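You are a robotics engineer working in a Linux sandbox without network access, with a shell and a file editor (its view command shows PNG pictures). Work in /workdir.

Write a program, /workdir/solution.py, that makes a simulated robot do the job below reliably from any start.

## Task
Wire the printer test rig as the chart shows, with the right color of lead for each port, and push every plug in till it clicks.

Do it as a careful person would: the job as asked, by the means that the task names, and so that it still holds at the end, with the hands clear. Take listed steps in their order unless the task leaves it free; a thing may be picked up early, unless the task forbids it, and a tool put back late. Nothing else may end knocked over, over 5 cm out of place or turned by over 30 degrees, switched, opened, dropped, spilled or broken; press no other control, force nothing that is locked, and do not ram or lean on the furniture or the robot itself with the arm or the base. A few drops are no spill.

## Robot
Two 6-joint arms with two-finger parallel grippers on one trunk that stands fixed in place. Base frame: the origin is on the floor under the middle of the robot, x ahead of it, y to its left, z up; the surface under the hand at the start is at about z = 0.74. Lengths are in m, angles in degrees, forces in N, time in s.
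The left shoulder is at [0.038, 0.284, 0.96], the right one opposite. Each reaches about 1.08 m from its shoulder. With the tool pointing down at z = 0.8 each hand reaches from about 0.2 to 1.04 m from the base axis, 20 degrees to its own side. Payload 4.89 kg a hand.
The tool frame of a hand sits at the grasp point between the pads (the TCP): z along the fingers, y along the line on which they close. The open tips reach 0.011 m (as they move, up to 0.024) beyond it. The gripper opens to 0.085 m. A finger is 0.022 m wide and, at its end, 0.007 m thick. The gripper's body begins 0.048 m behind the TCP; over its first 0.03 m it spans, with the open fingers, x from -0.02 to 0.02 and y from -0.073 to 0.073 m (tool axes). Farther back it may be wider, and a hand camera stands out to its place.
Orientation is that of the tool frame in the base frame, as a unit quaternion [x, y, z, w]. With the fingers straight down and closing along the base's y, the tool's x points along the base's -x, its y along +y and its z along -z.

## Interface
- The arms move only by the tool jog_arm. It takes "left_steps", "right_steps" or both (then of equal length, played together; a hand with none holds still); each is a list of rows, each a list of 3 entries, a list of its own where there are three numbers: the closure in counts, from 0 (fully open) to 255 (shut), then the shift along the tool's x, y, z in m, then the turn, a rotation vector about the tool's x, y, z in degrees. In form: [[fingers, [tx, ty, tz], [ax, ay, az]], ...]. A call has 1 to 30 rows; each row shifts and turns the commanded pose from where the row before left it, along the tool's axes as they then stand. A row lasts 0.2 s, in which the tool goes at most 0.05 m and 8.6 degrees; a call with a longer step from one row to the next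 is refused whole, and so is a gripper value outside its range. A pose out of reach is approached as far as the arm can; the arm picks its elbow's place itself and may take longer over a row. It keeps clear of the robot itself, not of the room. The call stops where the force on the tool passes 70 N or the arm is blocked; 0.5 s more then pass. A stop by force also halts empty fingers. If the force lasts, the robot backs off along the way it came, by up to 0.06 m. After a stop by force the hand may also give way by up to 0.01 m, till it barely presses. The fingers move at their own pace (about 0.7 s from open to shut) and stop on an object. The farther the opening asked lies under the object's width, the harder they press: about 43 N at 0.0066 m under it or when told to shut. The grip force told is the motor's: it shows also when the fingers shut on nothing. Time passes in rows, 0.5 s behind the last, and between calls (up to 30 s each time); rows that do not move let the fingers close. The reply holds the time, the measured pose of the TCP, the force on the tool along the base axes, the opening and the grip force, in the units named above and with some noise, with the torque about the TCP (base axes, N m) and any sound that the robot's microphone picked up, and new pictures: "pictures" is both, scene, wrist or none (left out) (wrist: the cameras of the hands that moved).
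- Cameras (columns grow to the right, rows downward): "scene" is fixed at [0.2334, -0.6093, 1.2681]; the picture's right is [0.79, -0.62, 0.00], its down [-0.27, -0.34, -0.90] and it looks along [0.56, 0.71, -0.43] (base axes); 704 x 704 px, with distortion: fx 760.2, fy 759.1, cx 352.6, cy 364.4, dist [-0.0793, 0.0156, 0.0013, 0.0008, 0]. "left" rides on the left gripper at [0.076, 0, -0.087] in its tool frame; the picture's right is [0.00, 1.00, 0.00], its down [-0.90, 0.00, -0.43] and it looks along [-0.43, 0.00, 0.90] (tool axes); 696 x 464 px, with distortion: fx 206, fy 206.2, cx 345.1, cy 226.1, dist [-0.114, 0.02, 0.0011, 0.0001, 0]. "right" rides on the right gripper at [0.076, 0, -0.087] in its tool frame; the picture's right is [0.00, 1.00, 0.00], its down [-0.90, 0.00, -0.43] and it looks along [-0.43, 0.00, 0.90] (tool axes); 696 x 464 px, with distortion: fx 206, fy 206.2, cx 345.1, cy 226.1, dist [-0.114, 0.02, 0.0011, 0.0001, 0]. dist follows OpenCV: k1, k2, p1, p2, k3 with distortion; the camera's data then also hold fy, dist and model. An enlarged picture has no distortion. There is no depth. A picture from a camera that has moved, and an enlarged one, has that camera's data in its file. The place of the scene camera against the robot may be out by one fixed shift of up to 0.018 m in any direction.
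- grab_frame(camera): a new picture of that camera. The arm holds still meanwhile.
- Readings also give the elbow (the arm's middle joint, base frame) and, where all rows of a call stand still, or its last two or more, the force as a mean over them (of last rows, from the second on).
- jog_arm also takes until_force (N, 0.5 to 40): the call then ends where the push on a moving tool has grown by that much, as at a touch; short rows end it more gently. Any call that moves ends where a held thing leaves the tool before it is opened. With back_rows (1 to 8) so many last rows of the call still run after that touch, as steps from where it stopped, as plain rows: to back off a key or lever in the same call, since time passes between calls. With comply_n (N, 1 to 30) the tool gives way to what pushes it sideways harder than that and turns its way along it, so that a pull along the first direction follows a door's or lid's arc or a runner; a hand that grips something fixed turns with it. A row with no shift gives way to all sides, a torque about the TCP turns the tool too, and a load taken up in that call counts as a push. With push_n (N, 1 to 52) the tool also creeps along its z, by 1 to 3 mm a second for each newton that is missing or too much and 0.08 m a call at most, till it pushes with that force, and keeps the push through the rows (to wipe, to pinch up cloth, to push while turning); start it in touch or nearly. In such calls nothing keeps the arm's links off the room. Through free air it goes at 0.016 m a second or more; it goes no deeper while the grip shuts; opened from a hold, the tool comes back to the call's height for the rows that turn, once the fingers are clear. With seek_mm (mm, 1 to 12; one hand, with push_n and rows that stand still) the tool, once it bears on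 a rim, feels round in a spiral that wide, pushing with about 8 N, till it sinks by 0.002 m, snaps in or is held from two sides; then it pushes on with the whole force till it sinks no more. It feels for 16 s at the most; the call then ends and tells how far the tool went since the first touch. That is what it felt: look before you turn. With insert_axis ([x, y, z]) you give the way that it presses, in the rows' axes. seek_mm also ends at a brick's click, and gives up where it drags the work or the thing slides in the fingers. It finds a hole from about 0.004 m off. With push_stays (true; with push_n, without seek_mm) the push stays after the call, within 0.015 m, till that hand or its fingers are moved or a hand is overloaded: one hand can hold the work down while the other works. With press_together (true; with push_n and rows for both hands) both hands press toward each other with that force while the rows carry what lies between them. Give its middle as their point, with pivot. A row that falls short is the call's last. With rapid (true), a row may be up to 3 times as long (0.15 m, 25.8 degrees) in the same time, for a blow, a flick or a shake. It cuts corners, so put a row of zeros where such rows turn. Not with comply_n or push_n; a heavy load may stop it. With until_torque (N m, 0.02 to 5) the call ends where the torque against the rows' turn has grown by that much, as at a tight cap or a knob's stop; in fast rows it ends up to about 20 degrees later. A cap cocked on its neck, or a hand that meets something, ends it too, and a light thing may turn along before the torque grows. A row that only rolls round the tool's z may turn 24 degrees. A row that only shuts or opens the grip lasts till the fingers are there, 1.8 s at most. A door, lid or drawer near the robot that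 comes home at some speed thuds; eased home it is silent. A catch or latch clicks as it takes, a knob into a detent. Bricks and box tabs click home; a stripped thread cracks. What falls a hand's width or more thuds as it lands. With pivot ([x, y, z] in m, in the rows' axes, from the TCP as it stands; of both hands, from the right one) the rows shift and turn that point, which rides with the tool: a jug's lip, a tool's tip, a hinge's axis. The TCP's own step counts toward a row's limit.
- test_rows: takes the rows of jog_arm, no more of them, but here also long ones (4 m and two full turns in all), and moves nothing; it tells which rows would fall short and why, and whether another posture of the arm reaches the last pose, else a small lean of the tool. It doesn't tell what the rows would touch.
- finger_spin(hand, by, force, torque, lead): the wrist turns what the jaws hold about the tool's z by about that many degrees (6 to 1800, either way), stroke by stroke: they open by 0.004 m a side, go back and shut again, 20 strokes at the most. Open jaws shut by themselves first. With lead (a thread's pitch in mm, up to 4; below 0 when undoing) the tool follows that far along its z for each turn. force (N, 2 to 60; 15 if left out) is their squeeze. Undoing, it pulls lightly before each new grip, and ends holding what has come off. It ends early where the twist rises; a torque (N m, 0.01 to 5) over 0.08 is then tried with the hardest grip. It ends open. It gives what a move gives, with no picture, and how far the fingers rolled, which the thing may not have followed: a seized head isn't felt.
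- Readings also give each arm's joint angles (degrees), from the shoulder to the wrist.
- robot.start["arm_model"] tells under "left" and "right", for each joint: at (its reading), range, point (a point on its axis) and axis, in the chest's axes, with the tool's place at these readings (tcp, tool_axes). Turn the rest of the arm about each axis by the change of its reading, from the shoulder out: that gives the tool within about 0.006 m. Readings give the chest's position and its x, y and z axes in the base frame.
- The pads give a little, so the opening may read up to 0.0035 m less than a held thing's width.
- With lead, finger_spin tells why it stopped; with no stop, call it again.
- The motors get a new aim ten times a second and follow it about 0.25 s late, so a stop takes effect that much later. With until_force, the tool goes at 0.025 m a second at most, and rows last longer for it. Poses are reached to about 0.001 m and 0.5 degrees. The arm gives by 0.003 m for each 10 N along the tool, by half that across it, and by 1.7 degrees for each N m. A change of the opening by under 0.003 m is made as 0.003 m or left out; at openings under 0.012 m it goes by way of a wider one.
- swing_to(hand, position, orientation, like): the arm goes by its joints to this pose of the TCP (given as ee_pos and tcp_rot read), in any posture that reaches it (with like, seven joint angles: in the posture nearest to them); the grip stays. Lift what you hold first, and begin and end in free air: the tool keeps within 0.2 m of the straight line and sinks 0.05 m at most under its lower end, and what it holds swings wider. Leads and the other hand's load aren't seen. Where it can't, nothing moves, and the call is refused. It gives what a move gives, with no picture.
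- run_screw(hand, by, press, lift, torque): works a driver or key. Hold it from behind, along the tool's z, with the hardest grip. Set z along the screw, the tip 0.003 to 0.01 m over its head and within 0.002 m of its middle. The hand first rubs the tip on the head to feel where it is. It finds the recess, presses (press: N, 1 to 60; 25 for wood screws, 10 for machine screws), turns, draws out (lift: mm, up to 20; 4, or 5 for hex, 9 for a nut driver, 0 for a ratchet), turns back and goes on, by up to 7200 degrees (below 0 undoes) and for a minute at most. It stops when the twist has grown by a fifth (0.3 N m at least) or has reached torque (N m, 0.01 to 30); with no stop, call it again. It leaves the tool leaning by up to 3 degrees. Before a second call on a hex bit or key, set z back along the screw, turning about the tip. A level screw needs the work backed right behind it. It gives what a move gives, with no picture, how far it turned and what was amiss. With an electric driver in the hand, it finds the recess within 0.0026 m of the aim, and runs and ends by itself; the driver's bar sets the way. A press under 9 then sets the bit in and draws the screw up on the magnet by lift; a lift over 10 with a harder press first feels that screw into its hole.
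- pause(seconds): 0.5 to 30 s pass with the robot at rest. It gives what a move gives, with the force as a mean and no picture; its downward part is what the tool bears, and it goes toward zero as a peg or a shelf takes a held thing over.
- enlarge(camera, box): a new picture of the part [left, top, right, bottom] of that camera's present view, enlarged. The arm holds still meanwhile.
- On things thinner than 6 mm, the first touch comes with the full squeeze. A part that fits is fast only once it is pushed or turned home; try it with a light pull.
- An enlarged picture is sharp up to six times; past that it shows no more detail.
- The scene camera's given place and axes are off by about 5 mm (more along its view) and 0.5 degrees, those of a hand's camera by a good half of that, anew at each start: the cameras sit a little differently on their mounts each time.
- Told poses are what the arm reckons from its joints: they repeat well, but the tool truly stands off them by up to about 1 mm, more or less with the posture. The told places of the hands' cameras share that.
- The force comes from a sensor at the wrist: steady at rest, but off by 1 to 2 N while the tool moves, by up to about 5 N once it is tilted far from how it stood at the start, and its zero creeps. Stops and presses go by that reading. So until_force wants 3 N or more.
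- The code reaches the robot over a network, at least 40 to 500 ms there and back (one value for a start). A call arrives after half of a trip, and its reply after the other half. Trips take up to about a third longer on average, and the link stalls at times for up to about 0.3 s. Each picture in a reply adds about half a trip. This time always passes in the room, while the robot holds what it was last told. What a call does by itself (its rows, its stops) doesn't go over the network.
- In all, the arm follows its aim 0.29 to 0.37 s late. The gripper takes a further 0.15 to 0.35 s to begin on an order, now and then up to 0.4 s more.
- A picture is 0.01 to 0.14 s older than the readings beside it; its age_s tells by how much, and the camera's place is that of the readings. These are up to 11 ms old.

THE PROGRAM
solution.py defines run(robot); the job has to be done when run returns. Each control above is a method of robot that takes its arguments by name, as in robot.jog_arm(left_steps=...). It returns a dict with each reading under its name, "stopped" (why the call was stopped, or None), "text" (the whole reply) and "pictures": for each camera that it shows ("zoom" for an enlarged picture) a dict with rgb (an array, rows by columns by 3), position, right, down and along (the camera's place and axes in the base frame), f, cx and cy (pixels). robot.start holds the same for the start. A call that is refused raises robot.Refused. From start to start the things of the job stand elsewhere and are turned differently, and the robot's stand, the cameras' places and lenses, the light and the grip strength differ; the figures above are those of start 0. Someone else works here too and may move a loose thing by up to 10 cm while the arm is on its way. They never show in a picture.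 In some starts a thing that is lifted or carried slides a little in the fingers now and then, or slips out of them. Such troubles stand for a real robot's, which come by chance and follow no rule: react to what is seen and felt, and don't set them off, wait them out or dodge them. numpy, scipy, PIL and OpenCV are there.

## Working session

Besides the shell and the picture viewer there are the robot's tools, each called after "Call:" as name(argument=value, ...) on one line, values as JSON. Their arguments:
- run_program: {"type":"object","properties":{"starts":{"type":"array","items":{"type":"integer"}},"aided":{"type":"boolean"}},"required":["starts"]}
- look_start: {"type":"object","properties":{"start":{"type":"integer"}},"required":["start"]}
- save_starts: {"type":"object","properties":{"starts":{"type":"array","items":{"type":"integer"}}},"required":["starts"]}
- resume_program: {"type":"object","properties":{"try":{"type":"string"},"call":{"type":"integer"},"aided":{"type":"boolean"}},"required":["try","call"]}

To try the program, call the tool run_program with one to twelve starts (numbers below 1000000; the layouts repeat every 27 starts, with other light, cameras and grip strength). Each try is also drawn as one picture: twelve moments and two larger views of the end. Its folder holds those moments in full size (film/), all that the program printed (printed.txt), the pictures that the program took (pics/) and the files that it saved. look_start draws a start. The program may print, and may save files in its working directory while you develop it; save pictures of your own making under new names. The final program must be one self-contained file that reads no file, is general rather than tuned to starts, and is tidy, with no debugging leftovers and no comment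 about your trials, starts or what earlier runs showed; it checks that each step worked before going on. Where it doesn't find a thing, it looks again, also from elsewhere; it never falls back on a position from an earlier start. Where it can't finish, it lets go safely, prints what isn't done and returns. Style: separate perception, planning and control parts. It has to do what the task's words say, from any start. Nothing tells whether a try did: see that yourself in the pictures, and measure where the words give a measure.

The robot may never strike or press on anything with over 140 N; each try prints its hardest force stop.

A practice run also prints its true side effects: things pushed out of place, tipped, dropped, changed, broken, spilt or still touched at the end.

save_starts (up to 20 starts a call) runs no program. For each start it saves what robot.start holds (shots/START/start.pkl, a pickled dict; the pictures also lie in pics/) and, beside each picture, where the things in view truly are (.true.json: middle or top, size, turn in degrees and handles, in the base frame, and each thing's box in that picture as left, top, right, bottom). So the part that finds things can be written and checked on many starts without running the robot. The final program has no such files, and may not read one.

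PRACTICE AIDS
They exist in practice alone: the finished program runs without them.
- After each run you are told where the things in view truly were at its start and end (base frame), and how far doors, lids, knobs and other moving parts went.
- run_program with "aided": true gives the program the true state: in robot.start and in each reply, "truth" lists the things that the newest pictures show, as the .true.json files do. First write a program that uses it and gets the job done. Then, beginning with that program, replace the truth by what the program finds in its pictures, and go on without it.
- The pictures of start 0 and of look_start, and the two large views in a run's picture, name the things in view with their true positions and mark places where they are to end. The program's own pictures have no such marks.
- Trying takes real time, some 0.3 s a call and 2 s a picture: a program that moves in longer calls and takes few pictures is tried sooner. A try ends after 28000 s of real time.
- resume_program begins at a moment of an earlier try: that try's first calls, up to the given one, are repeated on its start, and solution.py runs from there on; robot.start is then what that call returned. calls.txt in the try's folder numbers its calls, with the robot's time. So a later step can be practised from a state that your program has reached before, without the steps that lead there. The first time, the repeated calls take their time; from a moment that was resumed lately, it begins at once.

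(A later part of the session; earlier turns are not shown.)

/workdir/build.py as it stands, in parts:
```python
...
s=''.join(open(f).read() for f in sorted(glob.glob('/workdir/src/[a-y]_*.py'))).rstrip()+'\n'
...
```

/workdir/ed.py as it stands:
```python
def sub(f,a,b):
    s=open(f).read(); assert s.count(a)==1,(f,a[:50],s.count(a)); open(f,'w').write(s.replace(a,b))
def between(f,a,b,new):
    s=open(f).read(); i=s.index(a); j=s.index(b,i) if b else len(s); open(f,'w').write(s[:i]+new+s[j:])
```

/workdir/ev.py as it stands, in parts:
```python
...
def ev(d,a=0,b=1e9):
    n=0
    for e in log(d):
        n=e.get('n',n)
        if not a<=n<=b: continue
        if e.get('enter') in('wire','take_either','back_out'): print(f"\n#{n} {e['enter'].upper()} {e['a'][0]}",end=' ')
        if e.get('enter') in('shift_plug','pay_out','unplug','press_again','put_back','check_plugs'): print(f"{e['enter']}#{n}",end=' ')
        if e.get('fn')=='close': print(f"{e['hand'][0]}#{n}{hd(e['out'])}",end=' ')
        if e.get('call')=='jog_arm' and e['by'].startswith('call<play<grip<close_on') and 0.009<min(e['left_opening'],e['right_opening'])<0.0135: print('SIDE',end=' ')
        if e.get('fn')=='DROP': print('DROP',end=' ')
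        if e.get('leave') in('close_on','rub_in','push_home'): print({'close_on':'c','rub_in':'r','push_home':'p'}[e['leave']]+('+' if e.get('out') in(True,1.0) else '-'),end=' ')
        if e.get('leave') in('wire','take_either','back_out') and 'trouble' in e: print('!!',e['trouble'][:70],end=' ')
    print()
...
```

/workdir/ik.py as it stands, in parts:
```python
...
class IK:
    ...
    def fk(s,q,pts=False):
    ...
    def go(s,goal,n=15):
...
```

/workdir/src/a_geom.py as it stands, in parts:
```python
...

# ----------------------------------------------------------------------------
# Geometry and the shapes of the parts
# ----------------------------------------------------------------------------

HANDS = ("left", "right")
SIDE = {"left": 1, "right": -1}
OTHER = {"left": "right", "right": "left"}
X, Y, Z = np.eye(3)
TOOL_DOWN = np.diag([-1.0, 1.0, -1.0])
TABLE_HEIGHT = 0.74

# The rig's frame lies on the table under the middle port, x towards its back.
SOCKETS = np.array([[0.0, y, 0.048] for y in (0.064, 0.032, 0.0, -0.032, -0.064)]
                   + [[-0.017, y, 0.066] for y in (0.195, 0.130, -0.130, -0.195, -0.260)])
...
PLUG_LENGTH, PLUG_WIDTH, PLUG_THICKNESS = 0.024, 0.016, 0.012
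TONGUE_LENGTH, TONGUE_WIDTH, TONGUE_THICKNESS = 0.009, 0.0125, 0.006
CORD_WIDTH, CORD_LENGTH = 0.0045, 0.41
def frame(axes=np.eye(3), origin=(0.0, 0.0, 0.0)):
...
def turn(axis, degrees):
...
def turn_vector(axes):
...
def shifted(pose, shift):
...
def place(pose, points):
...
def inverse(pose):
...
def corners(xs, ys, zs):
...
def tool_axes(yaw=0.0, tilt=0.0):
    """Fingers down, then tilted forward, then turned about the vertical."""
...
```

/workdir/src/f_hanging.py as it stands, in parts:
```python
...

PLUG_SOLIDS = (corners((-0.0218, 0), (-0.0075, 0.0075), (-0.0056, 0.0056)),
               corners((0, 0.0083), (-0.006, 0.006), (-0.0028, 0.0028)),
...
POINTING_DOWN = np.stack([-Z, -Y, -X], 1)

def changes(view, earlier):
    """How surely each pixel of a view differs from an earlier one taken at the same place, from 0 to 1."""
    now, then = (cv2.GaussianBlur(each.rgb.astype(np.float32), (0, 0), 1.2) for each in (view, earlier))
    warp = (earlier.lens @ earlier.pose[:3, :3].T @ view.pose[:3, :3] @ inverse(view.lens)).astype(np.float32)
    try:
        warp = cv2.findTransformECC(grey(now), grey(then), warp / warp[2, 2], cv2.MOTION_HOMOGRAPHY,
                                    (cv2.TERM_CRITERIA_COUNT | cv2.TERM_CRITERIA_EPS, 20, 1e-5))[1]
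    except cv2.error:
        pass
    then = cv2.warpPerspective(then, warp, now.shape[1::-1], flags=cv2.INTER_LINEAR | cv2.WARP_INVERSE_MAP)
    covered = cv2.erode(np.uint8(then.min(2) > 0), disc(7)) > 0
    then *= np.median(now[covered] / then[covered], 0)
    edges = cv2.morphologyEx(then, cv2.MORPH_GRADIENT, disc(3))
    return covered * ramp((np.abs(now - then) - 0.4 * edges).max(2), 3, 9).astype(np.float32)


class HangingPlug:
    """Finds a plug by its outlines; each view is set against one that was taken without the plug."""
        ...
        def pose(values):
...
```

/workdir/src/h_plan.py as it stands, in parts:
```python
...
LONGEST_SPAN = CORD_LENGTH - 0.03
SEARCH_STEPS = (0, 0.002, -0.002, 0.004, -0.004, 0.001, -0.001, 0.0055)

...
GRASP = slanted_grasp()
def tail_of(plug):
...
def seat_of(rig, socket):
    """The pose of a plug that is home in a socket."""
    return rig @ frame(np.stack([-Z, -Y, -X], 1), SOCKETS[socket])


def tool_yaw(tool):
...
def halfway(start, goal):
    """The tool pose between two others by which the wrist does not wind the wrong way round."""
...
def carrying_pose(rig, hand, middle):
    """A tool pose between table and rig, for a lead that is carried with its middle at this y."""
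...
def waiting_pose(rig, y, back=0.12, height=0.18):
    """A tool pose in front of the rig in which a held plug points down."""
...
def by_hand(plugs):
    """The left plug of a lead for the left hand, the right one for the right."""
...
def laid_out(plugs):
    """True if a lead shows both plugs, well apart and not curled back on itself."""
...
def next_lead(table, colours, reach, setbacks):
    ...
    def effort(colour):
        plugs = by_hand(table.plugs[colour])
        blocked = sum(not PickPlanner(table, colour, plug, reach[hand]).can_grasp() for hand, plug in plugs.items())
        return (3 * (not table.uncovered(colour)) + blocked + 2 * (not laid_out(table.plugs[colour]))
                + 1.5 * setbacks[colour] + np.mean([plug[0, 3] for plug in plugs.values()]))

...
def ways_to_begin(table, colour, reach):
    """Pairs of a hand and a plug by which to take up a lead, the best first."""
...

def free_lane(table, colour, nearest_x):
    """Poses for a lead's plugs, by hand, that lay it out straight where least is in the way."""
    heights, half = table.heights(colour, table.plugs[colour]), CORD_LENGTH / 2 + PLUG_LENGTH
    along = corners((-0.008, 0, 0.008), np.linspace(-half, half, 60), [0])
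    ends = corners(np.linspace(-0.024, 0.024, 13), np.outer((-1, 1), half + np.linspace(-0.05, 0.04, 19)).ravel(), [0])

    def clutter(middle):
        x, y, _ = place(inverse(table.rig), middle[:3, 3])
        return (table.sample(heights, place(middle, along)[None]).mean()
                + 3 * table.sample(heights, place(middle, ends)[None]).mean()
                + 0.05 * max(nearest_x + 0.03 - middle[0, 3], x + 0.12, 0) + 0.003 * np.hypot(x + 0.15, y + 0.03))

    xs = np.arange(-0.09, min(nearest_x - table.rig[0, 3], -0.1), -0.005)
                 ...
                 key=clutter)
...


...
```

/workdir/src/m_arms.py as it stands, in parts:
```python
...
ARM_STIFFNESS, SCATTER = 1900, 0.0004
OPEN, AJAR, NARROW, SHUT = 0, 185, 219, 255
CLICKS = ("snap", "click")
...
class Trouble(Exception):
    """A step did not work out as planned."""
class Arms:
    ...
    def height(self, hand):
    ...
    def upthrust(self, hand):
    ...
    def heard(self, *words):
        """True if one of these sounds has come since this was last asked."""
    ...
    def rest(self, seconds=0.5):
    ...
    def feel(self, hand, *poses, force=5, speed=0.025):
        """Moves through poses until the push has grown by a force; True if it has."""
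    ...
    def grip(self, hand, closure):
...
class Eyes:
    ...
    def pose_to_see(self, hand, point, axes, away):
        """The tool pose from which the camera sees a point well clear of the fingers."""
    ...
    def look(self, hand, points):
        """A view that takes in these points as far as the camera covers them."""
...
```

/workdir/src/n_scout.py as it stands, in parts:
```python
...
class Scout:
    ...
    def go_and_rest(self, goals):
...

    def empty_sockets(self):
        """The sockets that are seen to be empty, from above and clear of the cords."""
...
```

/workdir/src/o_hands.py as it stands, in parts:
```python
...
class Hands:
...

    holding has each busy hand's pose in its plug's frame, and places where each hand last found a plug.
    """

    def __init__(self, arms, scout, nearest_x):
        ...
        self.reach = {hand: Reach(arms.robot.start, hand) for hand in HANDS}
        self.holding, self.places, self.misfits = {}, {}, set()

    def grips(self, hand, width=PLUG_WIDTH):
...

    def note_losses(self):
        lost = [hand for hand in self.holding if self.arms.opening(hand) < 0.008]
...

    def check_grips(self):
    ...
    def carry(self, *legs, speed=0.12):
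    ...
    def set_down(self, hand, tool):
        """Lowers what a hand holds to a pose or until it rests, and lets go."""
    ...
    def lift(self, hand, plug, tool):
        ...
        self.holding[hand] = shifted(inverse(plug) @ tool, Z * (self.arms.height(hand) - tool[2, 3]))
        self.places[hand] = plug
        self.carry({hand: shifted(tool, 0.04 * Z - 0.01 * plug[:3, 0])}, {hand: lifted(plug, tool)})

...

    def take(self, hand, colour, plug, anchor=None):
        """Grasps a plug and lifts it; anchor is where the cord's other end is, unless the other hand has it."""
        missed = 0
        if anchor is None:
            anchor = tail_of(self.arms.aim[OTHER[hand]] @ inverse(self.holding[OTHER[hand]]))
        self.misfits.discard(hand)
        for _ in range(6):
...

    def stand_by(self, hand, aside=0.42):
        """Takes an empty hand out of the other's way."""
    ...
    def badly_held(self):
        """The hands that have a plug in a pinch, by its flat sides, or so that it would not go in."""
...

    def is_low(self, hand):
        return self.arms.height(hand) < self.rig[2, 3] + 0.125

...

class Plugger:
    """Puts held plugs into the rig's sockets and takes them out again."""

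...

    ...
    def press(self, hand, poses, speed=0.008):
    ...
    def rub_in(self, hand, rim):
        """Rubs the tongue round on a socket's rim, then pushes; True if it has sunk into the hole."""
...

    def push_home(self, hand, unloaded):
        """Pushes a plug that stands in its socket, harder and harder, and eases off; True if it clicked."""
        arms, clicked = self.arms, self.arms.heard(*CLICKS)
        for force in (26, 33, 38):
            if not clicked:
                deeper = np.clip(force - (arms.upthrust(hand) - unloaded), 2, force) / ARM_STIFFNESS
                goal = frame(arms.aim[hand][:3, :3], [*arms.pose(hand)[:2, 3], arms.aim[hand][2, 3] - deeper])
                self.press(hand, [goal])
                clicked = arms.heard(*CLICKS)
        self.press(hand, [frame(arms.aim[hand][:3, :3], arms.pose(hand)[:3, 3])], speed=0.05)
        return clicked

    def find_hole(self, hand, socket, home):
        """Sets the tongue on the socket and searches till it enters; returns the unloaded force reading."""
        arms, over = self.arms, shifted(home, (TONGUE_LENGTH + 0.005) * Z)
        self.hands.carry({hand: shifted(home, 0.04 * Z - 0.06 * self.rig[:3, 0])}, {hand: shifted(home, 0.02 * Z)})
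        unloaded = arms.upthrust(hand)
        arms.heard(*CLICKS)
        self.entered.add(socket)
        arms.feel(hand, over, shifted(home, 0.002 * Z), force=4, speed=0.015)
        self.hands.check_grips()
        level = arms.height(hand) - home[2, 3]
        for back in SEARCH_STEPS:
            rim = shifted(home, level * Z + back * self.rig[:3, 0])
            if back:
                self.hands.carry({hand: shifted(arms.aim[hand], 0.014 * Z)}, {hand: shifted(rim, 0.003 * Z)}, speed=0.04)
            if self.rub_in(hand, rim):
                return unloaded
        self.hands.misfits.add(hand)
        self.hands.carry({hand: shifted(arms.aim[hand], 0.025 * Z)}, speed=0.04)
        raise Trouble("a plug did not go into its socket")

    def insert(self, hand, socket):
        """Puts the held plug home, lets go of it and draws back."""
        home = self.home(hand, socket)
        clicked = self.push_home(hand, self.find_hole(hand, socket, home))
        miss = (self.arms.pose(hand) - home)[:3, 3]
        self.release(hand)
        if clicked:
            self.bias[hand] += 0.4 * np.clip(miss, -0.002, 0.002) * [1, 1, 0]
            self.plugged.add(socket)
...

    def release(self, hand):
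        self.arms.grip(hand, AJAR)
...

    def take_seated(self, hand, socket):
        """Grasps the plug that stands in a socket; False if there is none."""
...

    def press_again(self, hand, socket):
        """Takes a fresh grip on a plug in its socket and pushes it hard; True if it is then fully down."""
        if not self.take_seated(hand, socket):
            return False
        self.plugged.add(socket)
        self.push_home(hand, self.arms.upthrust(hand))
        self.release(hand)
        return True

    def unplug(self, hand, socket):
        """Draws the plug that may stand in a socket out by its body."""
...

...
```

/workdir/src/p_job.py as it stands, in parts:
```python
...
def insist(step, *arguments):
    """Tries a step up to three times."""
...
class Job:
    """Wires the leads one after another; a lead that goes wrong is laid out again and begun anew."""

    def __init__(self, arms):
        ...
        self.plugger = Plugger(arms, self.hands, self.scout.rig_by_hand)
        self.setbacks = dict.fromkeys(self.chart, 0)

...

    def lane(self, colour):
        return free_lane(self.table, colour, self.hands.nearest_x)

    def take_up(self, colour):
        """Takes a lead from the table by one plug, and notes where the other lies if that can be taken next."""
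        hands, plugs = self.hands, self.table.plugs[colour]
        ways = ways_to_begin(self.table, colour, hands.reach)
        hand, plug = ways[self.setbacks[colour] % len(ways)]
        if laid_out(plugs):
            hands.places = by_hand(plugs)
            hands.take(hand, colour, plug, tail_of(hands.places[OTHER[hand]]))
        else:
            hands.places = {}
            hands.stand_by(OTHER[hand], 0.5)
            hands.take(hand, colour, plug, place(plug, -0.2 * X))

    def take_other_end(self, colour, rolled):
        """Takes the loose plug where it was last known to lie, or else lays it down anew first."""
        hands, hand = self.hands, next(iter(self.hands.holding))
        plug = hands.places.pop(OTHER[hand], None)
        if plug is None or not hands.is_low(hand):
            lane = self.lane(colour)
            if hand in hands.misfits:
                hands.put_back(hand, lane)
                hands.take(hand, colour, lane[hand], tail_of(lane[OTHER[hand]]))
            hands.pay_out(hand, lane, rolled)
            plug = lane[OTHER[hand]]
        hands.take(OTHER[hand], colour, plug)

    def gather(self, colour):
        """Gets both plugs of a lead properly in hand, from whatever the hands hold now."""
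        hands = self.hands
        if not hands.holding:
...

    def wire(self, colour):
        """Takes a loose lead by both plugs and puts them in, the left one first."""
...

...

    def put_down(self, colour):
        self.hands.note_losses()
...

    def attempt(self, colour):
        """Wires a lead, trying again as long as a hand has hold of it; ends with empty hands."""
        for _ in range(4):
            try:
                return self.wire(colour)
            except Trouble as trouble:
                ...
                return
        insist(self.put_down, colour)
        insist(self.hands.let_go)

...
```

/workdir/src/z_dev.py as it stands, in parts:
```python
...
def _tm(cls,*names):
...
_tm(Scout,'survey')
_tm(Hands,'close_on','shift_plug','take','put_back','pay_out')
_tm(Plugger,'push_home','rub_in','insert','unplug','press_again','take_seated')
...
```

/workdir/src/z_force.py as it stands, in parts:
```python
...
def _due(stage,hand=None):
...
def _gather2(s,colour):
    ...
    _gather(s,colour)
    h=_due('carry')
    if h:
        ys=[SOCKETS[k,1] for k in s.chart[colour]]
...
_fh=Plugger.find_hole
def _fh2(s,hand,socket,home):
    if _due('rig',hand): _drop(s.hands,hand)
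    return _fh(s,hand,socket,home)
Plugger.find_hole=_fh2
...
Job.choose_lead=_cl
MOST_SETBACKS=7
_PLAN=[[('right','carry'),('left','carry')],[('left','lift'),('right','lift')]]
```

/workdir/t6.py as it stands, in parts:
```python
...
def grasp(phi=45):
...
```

View /workdir/v/a.png

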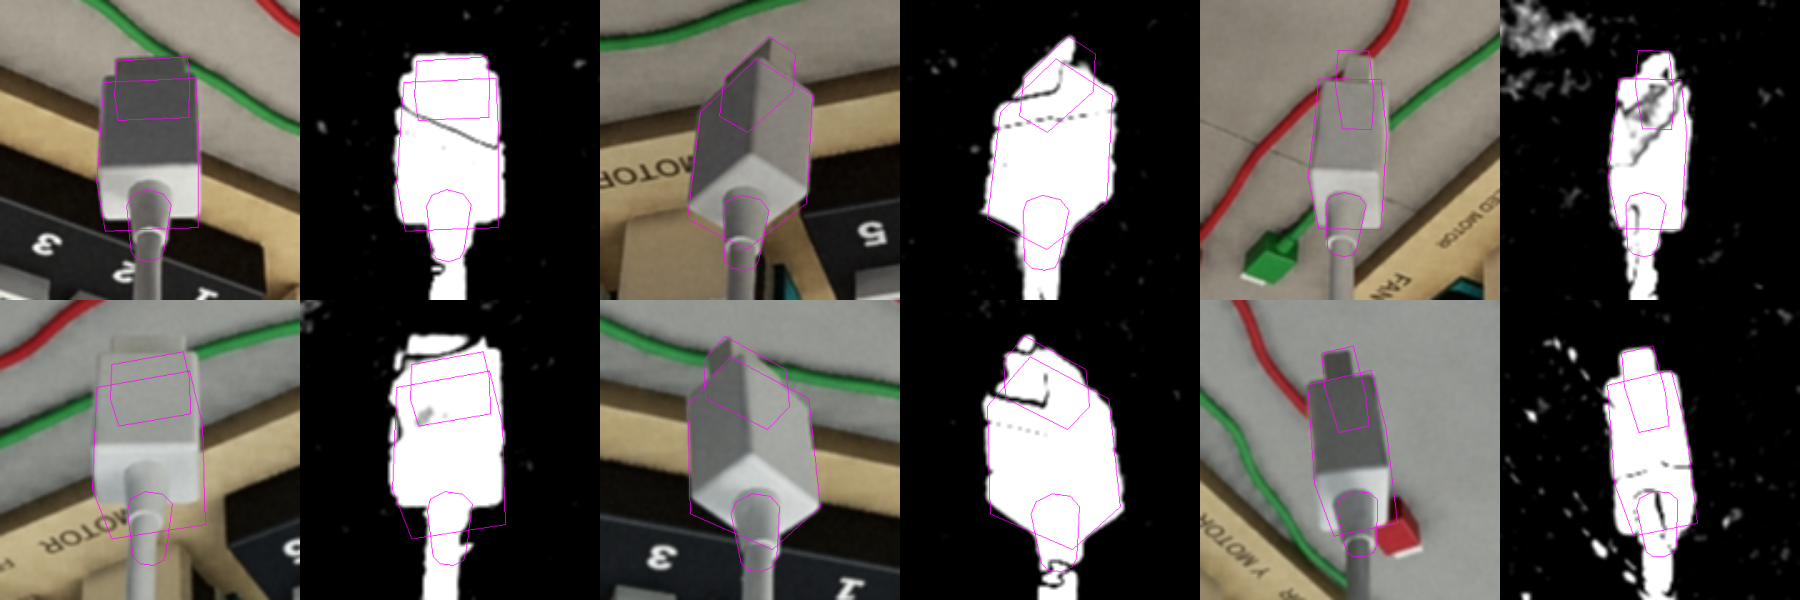

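```bash
cd /workdir && rm -rf src_v3 && cp -r src src_v3 && python - <<'E'
from ed import *
f='/workdir/src/f_hanging.py'
between(f,'PLUG_SOLIDS','def changes','''PLUG_SOLIDS = (corners((-0.0223, 0.0004), (-0.008, 0.008), (-0.0061, 0.0061)),
               corners((0, 0.0087), (-0.0064, 0.0064), (-0.0032, 0.0032)),
               np.array([turn(X, angle) @ (x, radius, 0) for angle in range(0, 360, 45)
                         for x, radius in ((-0.0223, 0.004), (-0.031, 0.003))]))


''')
f='/workdir/src/a_geom.py'
sub(f,'TOOL_DOWN = np.diag([-1.0, 1.0, -1.0])\n','TOOL_DOWN = np.diag([-1.0, 1.0, -1.0])\nPOINTING_DOWN = np.stack([-Z, -Y, -X], 1)\n')
f='/workdir/src/h_plan.py'
sub(f,'frame(np.stack([-Z, -Y, -X], 1), SOCKETS[socket])','frame(POINTING_DOWN, SOCKETS[socket])')
between(f,'def free_lane','''
# ----------------------------------------------------------------------------
# Control''' if False else None,'''def hoist_pose(rig, hand, grasp, swivel=0):
    """The tool pose that lets a lead hang free in front of the rig; the held plug points up, to spare the cord."""
    side = SIDE[hand]
    tool = frame(tool_axes((swivel - 150) * side, -60), (rig[0, 3] - 0.14, 0.06 * side, rig[2, 3] + 0.58))
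    return max(tool, tool @ frame(turn(Z, 180)), key=lambda tool: (tool @ inverse(grasp))[2, 0])


def hanging_point(tool, grasp):
    """Where the loose plug should hang under a hoisting hand."""
    bend = min(grasp[0, 3] - 0.03, -0.05)
    return place(tool @ inverse(grasp), bend * X) - (CORD_LENGTH + 0.065 + bend) * Z


def catch_pose(hand, plug):
    """Of the two grasps on a hanging plug, the one that comes more from the hand's own side."""
    comfortable = tool_axes(-35 * SIDE[hand], 45)
    return min(plug @ GRASP, plug @ frame(turn(X, 180)) @ GRASP,
               key=lambda tool: np.linalg.norm(turn_vector(comfortable.T @ tool[:3, :3])))


def way_round(start, goal):
    """Tool poses that lead round a hanging cord from a pose to one that is backed off from a grasp."""
    yaws = np.linspace(tool_yaw(start), tool_yaw(goal), 2 + int(abs(tool_yaw(goal) - tool_yaw(start)) / 30))
    return ([frame(tool_axes(yaw, 50), goal[:3, 3]) @ frame(origin=-0.11 * Z) for yaw in yaws]
            + [goal @ frame(origin=-0.06 * Z)])
''')
sub(f,'+ 1.5 * setbacks[colour] +','+ 3 * (setbacks[colour] // 3) +')

f='/workdir/src/n_scout.py'
sub(f,'    def empty_sockets(self):','''    def look_round_point(self, hand, point, yaws):
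        """Views of a point in the air from several sides."""
        views = []
        for yaw in yaws:
            self.go_and_rest({hand: self.eyes.pose_to_see(hand, point, tool_axes(-yaw * SIDE[hand], 50), 0.23)})
            self.arms.rest()
            views.append(self.eyes.look(hand, point + corners(*[(-0.055, 0.055)] * 3)))
        return views

    def empty_sockets(self):''')

f='/workdir/src/m_arms.py'
sub(f,'OPEN, AJAR, NARROW, SHUT = 0, 185, 219, 255','OPEN, WIDE, AJAR, NARROW, SHUT = 0, 140, 185, 219, 255')

f='/workdir/src/o_hands.py'
sub(f,"holding has each busy hand's pose in its plug's frame, and places where each hand last found a plug.",
      "holding has each busy hand's pose in its plug's frame; misfits are the hands whose plug will not go in as held.")
sub(f,'self.holding, self.places, self.misfits = {}, {}, set()','self.holding, self.misfits = {}, set()')
sub(f,'        self.places[hand] = plug\n','')
between(f,'    def is_low','class Plugger','''    def put_down(self):
        """Lays what the hands hold on the table in front of the rig."""
        self.note_losses()
        spots = {hand: self.rig @ frame(tool_axes(-90 * SIDE[hand]), (-0.16, 0.15 * SIDE[hand], 0.1))
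                 for hand in self.holding}
        if spots:
            self.carry({hand: carrying_pose(self.rig, hand, 0) for hand in spots}, spots)
        for hand, spot in spots.items():
            self.set_down(hand, shifted(spot, -0.072 * Z))


class Catcher:
    """Takes a loose plug in the air, while the other hand holds the lead up by its other end."""

    def __init__(self, arms, hands, scout):
        self.arms, self.hands, self.scout, self.rig = arms, hands, scout, hands.rig

    def hoist(self, hand, top):
        """Draws a lead up by the held end, heeding any pull on it."""
        start, way = self.arms.aim[hand], [top]
        if start[2, 3] < top[2, 3] - 0.25:
            raised, low = shifted(start, 0.06 * Z), shifted(top, -0.37 * Z)
            way = [raised, halfway(raised, low), low, top]
        if self.arms.feel(hand, *way, force=10):
            self.hands.carry({hand: shifted(self.arms.aim[hand], -0.03 * Z)})
            raise Trouble("the cord caught on something")
        self.hands.check_grips()

    def locate(self, hand, top):
        """Lets the lead hang from a pose and finds its loose plug, by views with it and with it raised out of sight."""
        holder, yaws = OTHER[hand], (90, 45, 0)
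        expected = hanging_point(top, self.hands.holding[holder])
        self.hoist(holder, shifted(top, 0.09 * Z))
        bare_views = self.scout.look_round_point(hand, expected, yaws)
        self.hands.carry({holder: top}, speed=0.06)
        self.arms.rest(8.0)
        views = self.scout.look_round_point(hand, expected, yaws[::-1])
        self.hands.check_grips()
        plug = HangingPlug(views[::-1], bare_views).locate(expected)
        if plug is None:
            raise Trouble("the hanging plug was not made out")
        return plug

    def catch(self, hand, swivel):
        """Takes the loose plug with an empty hand."""
        arms, hands, holder = self.arms, self.hands, OTHER[hand]
        arms.closure[hand] = WIDE
        hands.stand_by(hand)
        tool = catch_pose(hand, self.locate(hand, hoist_pose(self.rig, holder, hands.holding[holder], swivel)))
        hands.carry(*({hand: pose} for pose in way_round(arms.aim[hand], tool)))
        hands.carry({hand: tool}, speed=0.05)
        arms.grip(hand, SHUT)
        if not (hands.grips(hand) or hands.grips(hand, PLUG_THICKNESS)):
            self.let_hang(hand)
            raise Trouble("the hanging plug was missed")
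        hands.holding[hand] = GRASP
        hands.misfits.discard(hand)

    def let_hang(self, hand):
        """Opens a hand under the other one and draws it away from the cord."""
        self.arms.grip(hand, WIDE)
        self.hands.holding.pop(hand, None)
        self.hands.carry({hand: self.arms.aim[hand] @ frame(origin=-0.11 * Z)}, speed=0.06)

    def give_over(self, hand):
        """Leaves a lead that both hands hold to the other one."""
        hands, holder = self.hands, OTHER[hand]
        top = hoist_pose(self.rig, holder, hands.holding[holder])
        under = hanging_point(top, hands.holding[holder]) + (0.02 - hands.holding[hand][0, 3]) * Z
        hands.carry({each: carrying_pose(self.rig, each, 0) for each in HANDS},
                    {holder: top, hand: frame(tool_axes(-80 * SIDE[hand], 45), under)}, speed=0.08)
        self.let_hang(hand)


''')
between(f,'    def push_home','    def release','''    def push_home(self, hand, unloaded):
        """Pushes a plug that stands in its socket, harder and harder, and eases off; True if it clicked."""
        arms, clicked = self.arms, self.arms.heard(*CLICKS)
        for force in (26, 33, 38):
            if not clicked:
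                deeper = np.clip(force - (arms.upthrust(hand) - unloaded), 2, force) / ARM_STIFFNESS
                goal = frame(arms.aim[hand][:3, :3], [*arms.pose(hand)[:2, 3], arms.aim[hand][2, 3] - deeper])
                self.press(hand, [goal])
                clicked = arms.heard(*CLICKS)
        self.press(hand, [frame(arms.aim[hand][:3, :3], arms.pose(hand)[:3, 3])], speed=0.05)
        return arms.heard(*CLICKS) or clicked

    def find_hole(self, hand, home):
        """Sets the tongue on a socket's rim and searches for the hole; True if the tongue is then in it."""
        arms, over = self.arms, shifted(home, (TONGUE_LENGTH + 0.007) * Z)
        touched = arms.feel(hand, over, shifted(home, 0.002 * Z), force=4, speed=0.015)
        self.hands.check_grips()
        level = arms.height(hand) - home[2, 3]
        if not touched or abs(level - TONGUE_LENGTH) > 0.0045:
            return False
        for back in SEARCH_STEPS:
            rim = shifted(home, level * Z + back * self.rig[:3, 0])
            if back:
                self.hands.carry({hand: shifted(arms.aim[hand], 0.014 * Z)}, {hand: shifted(rim, 0.003 * Z)},
                                 speed=0.04)
            if self.rub_in(hand, rim):
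                return True
        return False

    def insert(self, hand, socket):
        """Puts the held plug home and lets go of it; one that does not click is drawn out again."""
        arms, home = self.arms, self.home(hand, socket)
        self.hands.carry({hand: shifted(home, 0.04 * Z - 0.06 * self.rig[:3, 0])}, {hand: shifted(home, 0.022 * Z)})
        unloaded = arms.upthrust(hand)
        arms.heard(*CLICKS)
        self.entered.add(socket)
        if not (self.find_hole(hand, home) and self.push_home(hand, unloaded)):
            self.hands.misfits.add(hand)
            self.unplug(hand, socket)
            raise Trouble("a plug did not click into its socket")
        self.bias[hand] += 0.4 * np.clip((arms.pose(hand) - home)[:3, 3], -0.002, 0.002) * [1, 1, 0]
        self.plugged.add(socket)
        self.release(hand)

''')
between(f,'    def press_again','    def unplug','''    def press_again(self, hand, socket):
        """Takes a fresh grip on the plug that should be in a socket and pushes it hard."""
        if self.take_seated(hand, socket):
            self.push_home(hand, self.arms.upthrust(hand))
            self.release(hand)

''')
sub('/workdir/src/h_plan.py','SEARCH_STEPS = (0, 0.002, -0.002, 0.004, -0.004, 0.001, -0.001, 0.0055)','SEARCH_STEPS = (0, 0.002, -0.002, 0.0035, -0.0035)')

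f='/workdir/src/p_job.py'
sub(f,'a lead that goes wrong is laid out again and begun anew.','a lead that goes wrong is taken in hand again and begun anew.')
sub(f,'        self.setbacks = dict','        self.catcher = Catcher(arms, self.hands, self.scout)\n        self.setbacks = dict')
between(f,'    def lane(','    def wire(','''    def take_up(self, colour):
        """Takes a lead from the table: by both plugs if it lies well, else by one."""
        hands, plugs = self.hands, self.table.plugs[colour]
        ways = ways_to_begin(self.table, colour, hands.reach)
        hand, plug = ways[self.setbacks[colour] % len(ways)]
        if not laid_out(plugs):
            hands.stand_by(OTHER[hand], 0.5)
            hands.take(hand, colour, plug, place(plug, -0.2 * X))
            return
        other_plug = by_hand(plugs)[OTHER[hand]]
        hands.take(hand, colour, plug, tail_of(other_plug))
        if not hands.badly_held():
            hands.take(OTHER[hand], colour, other_plug, tail_of(hands.held_plug(hand)))

    def gather(self, colour):
        """Gets both plugs of a lead properly in hand, from whatever the hands hold now."""
        hands = self.hands
        if not hands.holding:
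            self.take_up(colour)
        for _ in range(4):
            if len(hands.holding) == 2 and hands.badly_held():
                self.catcher.give_over(hands.badly_held()[0])
            if len(hands.holding) == 1:
                self.catcher.catch(OTHER[next(iter(hands.holding))], SWIVELS[self.setbacks[colour] % len(SWIVELS)])
            if not hands.badly_held():
                return
        raise Trouble("the plugs could not be taken the right way")

''')
between(f,'    def put_down','    def attempt','')
sub(f,'insist(self.put_down, colour)','insist(self.hands.put_down)')
sub(f,'''        for _ in range(4):
            try:
                return self.wire''','''        for _ in range(5):
            try:
                return self.wire''')
sub('/workdir/src/h_plan.py','SEARCH_STEPS =','SWIVELS = (0, 0, 25, -15)\nSEARCH_STEPS =')
f='/workdir/src/o_hands.py'
sub(f,'''    def take(self, hand, colour, plug, anchor=None):
        """Grasps a plug and lifts it; anchor is where the cord's other end is, unless the other hand has it."""
        missed = 0
        if anchor is None:
            anchor = tail_of(self.arms.aim[OTHER[hand]] @ inverse(self.holding[OTHER[hand]]))
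''','''    def take(self, hand, colour, plug, anchor):
        """Grasps a plug and lifts it; anchor is where the cord's other end is."""
        missed = 0
''')
sub(f,'    def note_losses(self):','''    def held_plug(self, hand):
        return self.arms.aim[hand] @ inverse(self.holding[hand])

    def note_losses(self):''')
E
python build.py; cat > t22.py <<'E'
from ik import *
np.set_printoptions(suppress=True,linewidth=200)
pinch=frame(tool_axes(180),(-0.012,0,0.018)); flip=frame(tool_axes(0),(-0.012,0,0.018))
def path(ik,ps):
    m=(99,0); err=0
    for p in ps:
        r=ik.go(p,6); m=min(m,(r[2],int(r[4]))); err=max(err,r[8])
    return m,float(err)
for rx in (0.844,0.894):
  rig=frame(origin=(rx,0.04,0.74))
  for hand in ('left',):
    sd=SIDE[hand]
    for name,g in (('grasp',GRASP),('pinch',pinch),('flip',flip)):
      for sw in (0,25,-15):
        top=hoist_pose(rig,hand,g,sw); out=[]
        for start in (frame(tool_axes(-90*sd),(rx-0.2,0.25*sd,0.85)),frame(tool_axes(120*sd),(rx-0.2,-0.2*sd,0.85)),waiting_pose(rig,0.1)):
            ik=IK(0,hand); ik.go(halfway(ik.fk(ik.q),start),4); ik.go(start,4)
            t=shifted(top,0.09*Z); raised,low=shifted(start,0.06*Z),shifted(t,-0.37*Z)
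            out.append(path(ik,[raised,halfway(raised,low),low,t,top,carrying_pose(rig,hand,0),top]))
        print(rx,name,sw,round(tool_yaw(top)),np.round(hanging_point(top,g)-top[:3,3],3),out)
E
python t22.py; grep -n "note_losses" -A5 src/o_hands.py | head -12
```

```text
0.844 grasp 0 -150 [-0.021 -0.012 -0.449] [((29, 6), 0.0), ((17, 7), 0.0), ((29, 6), 0.0)]
0.844 grasp 25 -125 [-0.014 -0.02  -0.449] [((-90, 4), 14.758), ((-90, 4), 14.758), ((-90, 4), 14.758)]
0.844 grasp -15 -165 [-0.023 -0.006 -0.449] [((22, 7), 0.0), ((17, 7), 0.0), ((22, 7), 0.0)]
0.844 pinch 0 -150 [-0.003 -0.002 -0.467] [((29, 6), 0.0), ((17, 7), 0.0), ((29, 6), 0.0)]
0.844 pinch 25 -125 [-0.002 -0.003 -0.467] [((-90, 4), 14.758), ((-90, 4), 14.758), ((-90, 4), 14.758)]
0.844 pinch -15 -165 [-0.003 -0.001 -0.467] [((22, 7), 0.0), ((17, 7), 0.0), ((22, 7), 0.0)]
0.844 flip 0 30 [-0.003 -0.002 -0.467] [((29, 6), 0.0), ((17, 7), 0.0), ((29, 6), 0.0)]
0.844 flip 25 55 [-0.002 -0.003 -0.467] [((-91, 4), 14.635), ((-2, 4), 14.635), ((-2, 4), 14.635)]
0.844 flip -15 15 [-0.003 -0.001 -0.467] [((42, 6), 0.0), ((17, 7), 0.0), ((42, 6), 0.0)]
0.894 grasp 0 -150 [-0.021 -0.012 -0.449] [((29, 4), 0.0), ((19, 7), 0.0), ((29, 4), 0.0)]
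0.894 grasp 25 -125 [-0.014 -0.02  -0.449] [((-81, 4), 42.092), ((-2, 4), 42.092), ((-2, 4), 42.092)]
0.894 grasp -15 -165 [-0.023 -0.006 -0.449] [((20, 7), 0.0), ((19, 7), 0.0), ((20, 7), 0.0)]
0.894 pinch 0 -150 [-0.003 -0.002 -0.467] [((29, 4), 0.0), ((19, 7), 0.0), ((29, 4), 0.0)]
0.894 pinch 25 -125 [-0.002 -0.003 -0.467] [((-81, 4), 42.092), ((-2, 4), 42.092), ((-2, 4), 42.092)]
0.894 pinch -15 -165 [-0.003 -0.001 -0.467] [((20, 7), 0.0), ((19, 7), 0.0), ((20, 7), 0.0)]
0.894 flip 0 30 [-0.003 -0.002 -0.467] [((29, 4), 0.0), ((19, 7), 0.0), ((29, 4), 0.0)]
0.894 flip 25 55 [-0.002 -0.003 -0.467] [((-82, 4), 41.87), ((-82, 4), 41.87), ((-2, 4), 41.87)]
0.894 flip -15 15 [-0.003 -0.001 -0.467] [((44, 6), 0.0), ((19, 7), 0.0), ((44, 6), 0.0)]
23:    def note_losses(self):
24-        lost = [hand for hand in self.holding if self.arms.opening(hand) < 0.008]
25-        for hand in lost:
26-            del self.holding[hand]
27-        return lost
28-
--
30:        lost = self.note_losses()
31-        if lost:
32-            raise Trouble(f"a plug slipped from the {lost[0]} hand")
33-
34-    def carry(self, *legs, speed=0.12):
```

```bash
cd /workdir && python - <<'E'
from ed import *
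f='/workdir/src/h_plan.py'
sub(f,'SWIVELS = (0, 0, 25, -15)','SWIVELS = (0, 0, -20)')
sub(f,'bend = min(grasp[0, 3] - 0.03, -0.05)','bend = grasp[0, 3] - 0.045')
f='/workdir/src/z_dev.py'
sub(f,"_tm(Hands,'close_on','shift_plug','take','put_back','pay_out')","_tm(Hands,'close_on','shift_plug','take','put_down')\n_tm(Catcher,'catch','locate','give_over','hoist')")
f='/workdir/src/z_force.py'
sub(f,"    h=_due('carry')\n","    h=_due('misfit')\n    if h: s.hands.misfits.add(h); raise Trouble('forced misfit')\n    h=_due('carry')\n")
sub(f,"def _fh2(s,hand,socket,home):","def _fh2(s,hand,home):")
sub(f,"return _fh(s,hand,socket,home)","return _fh(s,hand,home)")
between(f,'MOST_SETBACKS',None,"""MOST_SETBACKS=8
_PLAN=[[('right','lift')],[('left','carry')],[('right','rig')],[('left','misfit')]]
""")
sub('/workdir/ev.py',"'shift_plug','pay_out','unplug','press_again','put_back','check_plugs'","'shift_plug','catch','give_over','unplug','press_again','put_down','check_plugs'")
E
python build.py z_dev.py z_force.py && python -c "import solution" && rm -f log.jsonl
```

```text
(no output)
```

Call:
run_program(starts=[1,3,5,6], aided=true)

```text
start 1: the program ran to its end; ended at 730 s after 372 calls; force stops 0; side effects: none; picture: runs/020_start1/film.png
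truly, at the start (base frame, m): motor lead middle [0.664, 0.022, 0.743]; motor plug middle [0.671, 0.245, 0.746], turned 0.0 degrees; motor plug middle [0.642, -0.201, 0.746], turned 172.0 degrees; motor lead middle [0.719, 0.006, 0.743]; motor plug middle [0.723, 0.229, 0.746], turned -1.0 degrees; motor plug middle [0.715, -0.218, 0.746], turned 179.0 degrees; motor lead middle [0.63, 0.138, 0.743]; motor plug middle [0.617, 0.361, 0.746], turned 3.0 degrees; motor plug middle [0.64, -0.085, 0.746], turned 180.0 degrees; motor lead middle [0.753, 0.036, 0.743]; motor plug middle [0.757, 0.259, 0.746], turned -1.0 degrees; motor plug middle [0.748, -0.188, 0.746], turned 179.0 degrees; motor lead middle [0.685, 0.16, 0.743]; motor plug middle [0.68, 0.383, 0.746], turned 1.0 degrees; motor plug middle [0.689, -0.063, 0.746], turned -179.0 degrees; servo middle [0.712, -0.31, 0.749], turned -84.0 degrees
truly, at the end (base frame, m): motor lead middle [0.892, 0.19, 0.9]; motor plug middle [0.827, 0.22, 0.817], turned 89.0 degrees; motor plug middle [0.844, 0.154, 0.8], turned 90.0 degrees; motor lead middle [0.874, 0.203, 0.91]; motor plug middle [0.827, 0.285, 0.818], turned 90.0 degrees; motor plug middle [0.844, 0.122, 0.799], turned 90.0 degrees; motor lead middle [0.891, -0.045, 0.874]; motor plug middle [0.844, 0.089, 0.8], turned 91.0 degrees; motor plug middle [0.827, -0.17, 0.817], turned 91.0 degrees; motor lead middle [0.753, 0.036, 0.743]; motor plug middle [0.757, 0.259, 0.746], turned -1.0 degrees; motor plug middle [0.748, -0.188, 0.746], turned 179.0 degrees; motor lead middle [0.909, -0.017, 0.863]; motor plug middle [0.844, 0.026, 0.799], turned 90.0 degrees; motor plug middle [0.827, -0.04, 0.817], turned 90.0 degrees; servo middle [0.712, -0.31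, 0.749], turned -84.0 degrees
With the white lead, a plug slipped from the right hand.
With the blue lead, a plug slipped from the left hand.
With the yellow lead, a plug slipped from the right hand.
With the red lead, forced misfit.
Not done: these leads are not wired: green.

start 3: the program ran to its end; ended at 724 s after 393 calls; force stops 1, the hardest at 70 N; side effects: none; picture: runs/020_start3/film.png
truly, at the start (base frame, m): motor lead middle [0.703, -0.084, 0.743]; motor plug middle [0.709, 0.139, 0.746], turned -2.0 degrees; motor plug middle [0.695, -0.308, 0.746], turned 178.0 degrees; motor lead middle [0.778, -0.07, 0.743]; motor plug middle [0.792, 0.153, 0.746], turned -5.0 degrees; motor plug middle [0.767, -0.294, 0.746], turned 177.0 degrees; motor lead middle [0.7, -0.007, 0.744]; motor plug middle [0.695, 0.216, 0.746], turned 0.0 degrees; motor plug middle [0.746, -0.222, 0.746], turned -154.0 degrees; motor lead middle [0.819, 0.039, 0.743]; motor plug middle [0.836, 0.262, 0.746], turned -4.0 degrees; motor plug middle [0.802, -0.184, 0.746], turned 176.0 degrees; motor lead middle [0.765, 0.039, 0.743]; motor plug middle [0.783, 0.261, 0.746], turned -12.0 degrees; motor plug middle [0.755, -0.184, 0.746], turned 176.0 degrees; servo middle [0.762, -0.41, 0.749], turned -84.0 degrees
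truly, at the end (base frame, m): motor lead middle [0.923, 0.084, 0.915]; motor plug middle [0.877, 0.12, 0.817], turned 90.0 degrees; motor plug middle [0.894, 0.054, 0.801], turned 90.0 degrees; motor lead middle [0.93, 0.1, 0.907]; motor plug middle [0.877, 0.185, 0.817], turned 90.0 degrees; motor plug middle [0.894, 0.022, 0.8], turned 90.0 degrees; motor lead middle [0.942, -0.143, 0.873]; motor plug middle [0.895, -0.01, 0.8], turned 90.0 degrees; motor plug middle [0.877, -0.27, 0.817], turned 89.0 degrees; motor lead middle [0.81, 0.04, 0.743]; motor plug middle [0.836, 0.262, 0.746], turned -4.0 degrees; motor plug middle [0.794, -0.182, 0.746], turned 179.0 degrees; motor lead middle [0.959, -0.104, 0.867]; motor plug middle [0.894, -0.074, 0.799], turned 91.0 degrees; motor plug middle [0.877, -0.14, 0.817], turned 90.0 degrees; servo middle [0.762, -0.41, 0.749], turned -84.0 degrees
With the red lead, a plug slipped from the right hand.
With the white lead, a plug slipped from the left hand.
With the yellow lead, a plug slipped from the right hand.
With the blue lead, forced misfit.
Not done: these leads are not wired: green.

start 5: the program ran to its end; ended at 1006 s after 507 calls; force stops 1, the hardest at 70 N; side effects: none; picture: runs/020_start5/film.png
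truly, at the start (base frame, m): motor lead middle [0.702, -0.106, 0.743]; motor plug middle [0.669, 0.111, 0.746], turned -7.0 degrees; motor plug middle [0.751, -0.322, 0.746], turned -173.0 degrees; motor lead middle [0.718, -0.079, 0.743]; motor plug middle [0.729, 0.144, 0.746], turned -2.0 degrees; motor plug middle [0.701, -0.301, 0.746], turned 180.0 degrees; motor lead middle [0.652, 0.064, 0.743]; motor plug middle [0.656, 0.287, 0.746], turned -1.0 degrees; motor plug middle [0.647, -0.16, 0.746], turned 179.0 degrees; motor lead middle [0.756, -0.027, 0.743]; motor plug middle [0.758, 0.196, 0.746], turned -1.0 degrees; motor plug middle [0.753, -0.251, 0.746], turned 180.0 degrees; motor lead middle [0.702, 0.043, 0.744]; motor plug middle [0.715, 0.266, 0.746], turned -5.0 degrees; motor plug middle [0.679, -0.179, 0.746], turned 175.0 degrees; servo middle [0.712, -0.41, 0.749], turned -84.0 degrees
truly, at the end (base frame, m): motor lead middle [0.912, 0.087, 0.858]; motor plug middle [0.827, 0.12, 0.817], turned 89.0 degrees; motor plug middle [0.844, 0.054, 0.8], turned 90.0 degrees; motor lead middle [0.888, 0.103, 0.9]; motor plug middle [0.827, 0.185, 0.817], turned 91.0 degrees; motor plug middle [0.844, 0.022, 0.799], turned 90.0 degrees; motor lead middle [0.873, -0.14, 0.896]; motor plug middle [0.844, -0.011, 0.8], turned 90.0 degrees; motor plug middle [0.827, -0.27, 0.817], turned 90.0 degrees; motor lead middle [0.757, -0.028, 0.743]; motor plug middle [0.759, 0.196, 0.746], turned 3.0 degrees; motor plug middle [0.754, -0.251, 0.746], turned -179.0 degrees; motor lead middle [0.884, -0.1, 0.907]; motor plug middle [0.844, -0.074, 0.801], turned 91.0 degrees; motor plug middle [0.827, -0.14, 0.818], turned 90.0 degrees; servo middle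 [0.712, -0.41, 0.749], turned -84.0 degrees
With the yellow lead, the yellow plug could not be grasped.
With the white lead, a plug slipped from the left hand.
With the blue lead, a move was cut short (stopped in row 9 (right hand): the held thing left the tool; the commanded pose is now the measured one).
With the blue lead, a plug did not click into its socket.
With the blue lead, a plug slipped from the right hand.
With the red lead, forced misfit.
With the red lead, a move was cut short (stopped in row 8 (left hand): the held thing left the tool; the commanded pose is now the measured one).
Not done: these leads are not wired: green.

start 6: the program ran to its end; ended at 713 s after 368 calls; force stops 0; side effects: none; picture: runs/020_start6/film.png
truly, at the start (base frame, m): motor lead middle [0.685, -0.015, 0.743]; motor plug middle [0.679, 0.209, 0.746], turned 1.0 degrees; motor plug middle [0.691, -0.238, 0.746], turned -179.0 degrees; motor lead middle [0.73, 0.004, 0.743]; motor plug middle [0.721, 0.227, 0.746], turned 5.0 degrees; motor plug middle [0.731, -0.22, 0.746], turned 180.0 degrees; motor lead middle [0.628, 0.072, 0.743]; motor plug middle [0.616, 0.295, 0.746], turned 3.0 degrees; motor plug middle [0.64, -0.152, 0.746], turned -177.0 degrees; motor lead middle [0.748, 0.06, 0.743]; motor plug middle [0.739, 0.283, 0.746], turned 8.0 degrees; motor plug middle [0.756, -0.163, 0.746], turned -178.0 degrees; motor lead middle [0.695, 0.135, 0.743]; motor plug middle [0.686, 0.359, 0.746], turned 2.0 degrees; motor plug middle [0.703, -0.088, 0.746], turned -178.0 degrees; servo middle [0.712, -0.36, 0.749], turned -84.0 degrees
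truly, at the end (base frame, m): motor lead middle [0.914, 0.134, 0.852]; motor plug middle [0.828, 0.17, 0.818], turned 90.0 degrees; motor plug middle [0.844, 0.104, 0.8], turned 90.0 degrees; motor lead middle [0.866, 0.15, 0.915]; motor plug middle [0.828, 0.235, 0.818], turned 90.0 degrees; motor plug middle [0.844, 0.072, 0.799], turned 90.0 degrees; motor lead middle [0.884, -0.091, 0.883]; motor plug middle [0.844, 0.04, 0.8], turned 91.0 degrees; motor plug middle [0.827, -0.22, 0.817], turned 90.0 degrees; motor lead middle [0.748, 0.06, 0.743]; motor plug middle [0.739, 0.283, 0.746], turned 8.0 degrees; motor plug middle [0.756, -0.163, 0.746], turned -178.0 degrees; motor lead middle [0.901, -0.057, 0.89]; motor plug middle [0.844, -0.024, 0.8], turned 91.0 degrees; motor plug middle [0.827, -0.09, 0.817], turned 90.0 degrees; servo middle [0.712, -0.36, 0.749], turned -84.0 degrees
With the yellow lead, a plug slipped from the right hand.
With the red lead, a move was cut short (stopped in row 5 (left hand): the held thing left the tool; the commanded pose is now the measured one).
With the blue lead, a plug slipped from the right hand.
With the white lead, forced misfit.
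With the white lead, a plug slipped from the left hand.
Not done: these leads are not wired: green.
```

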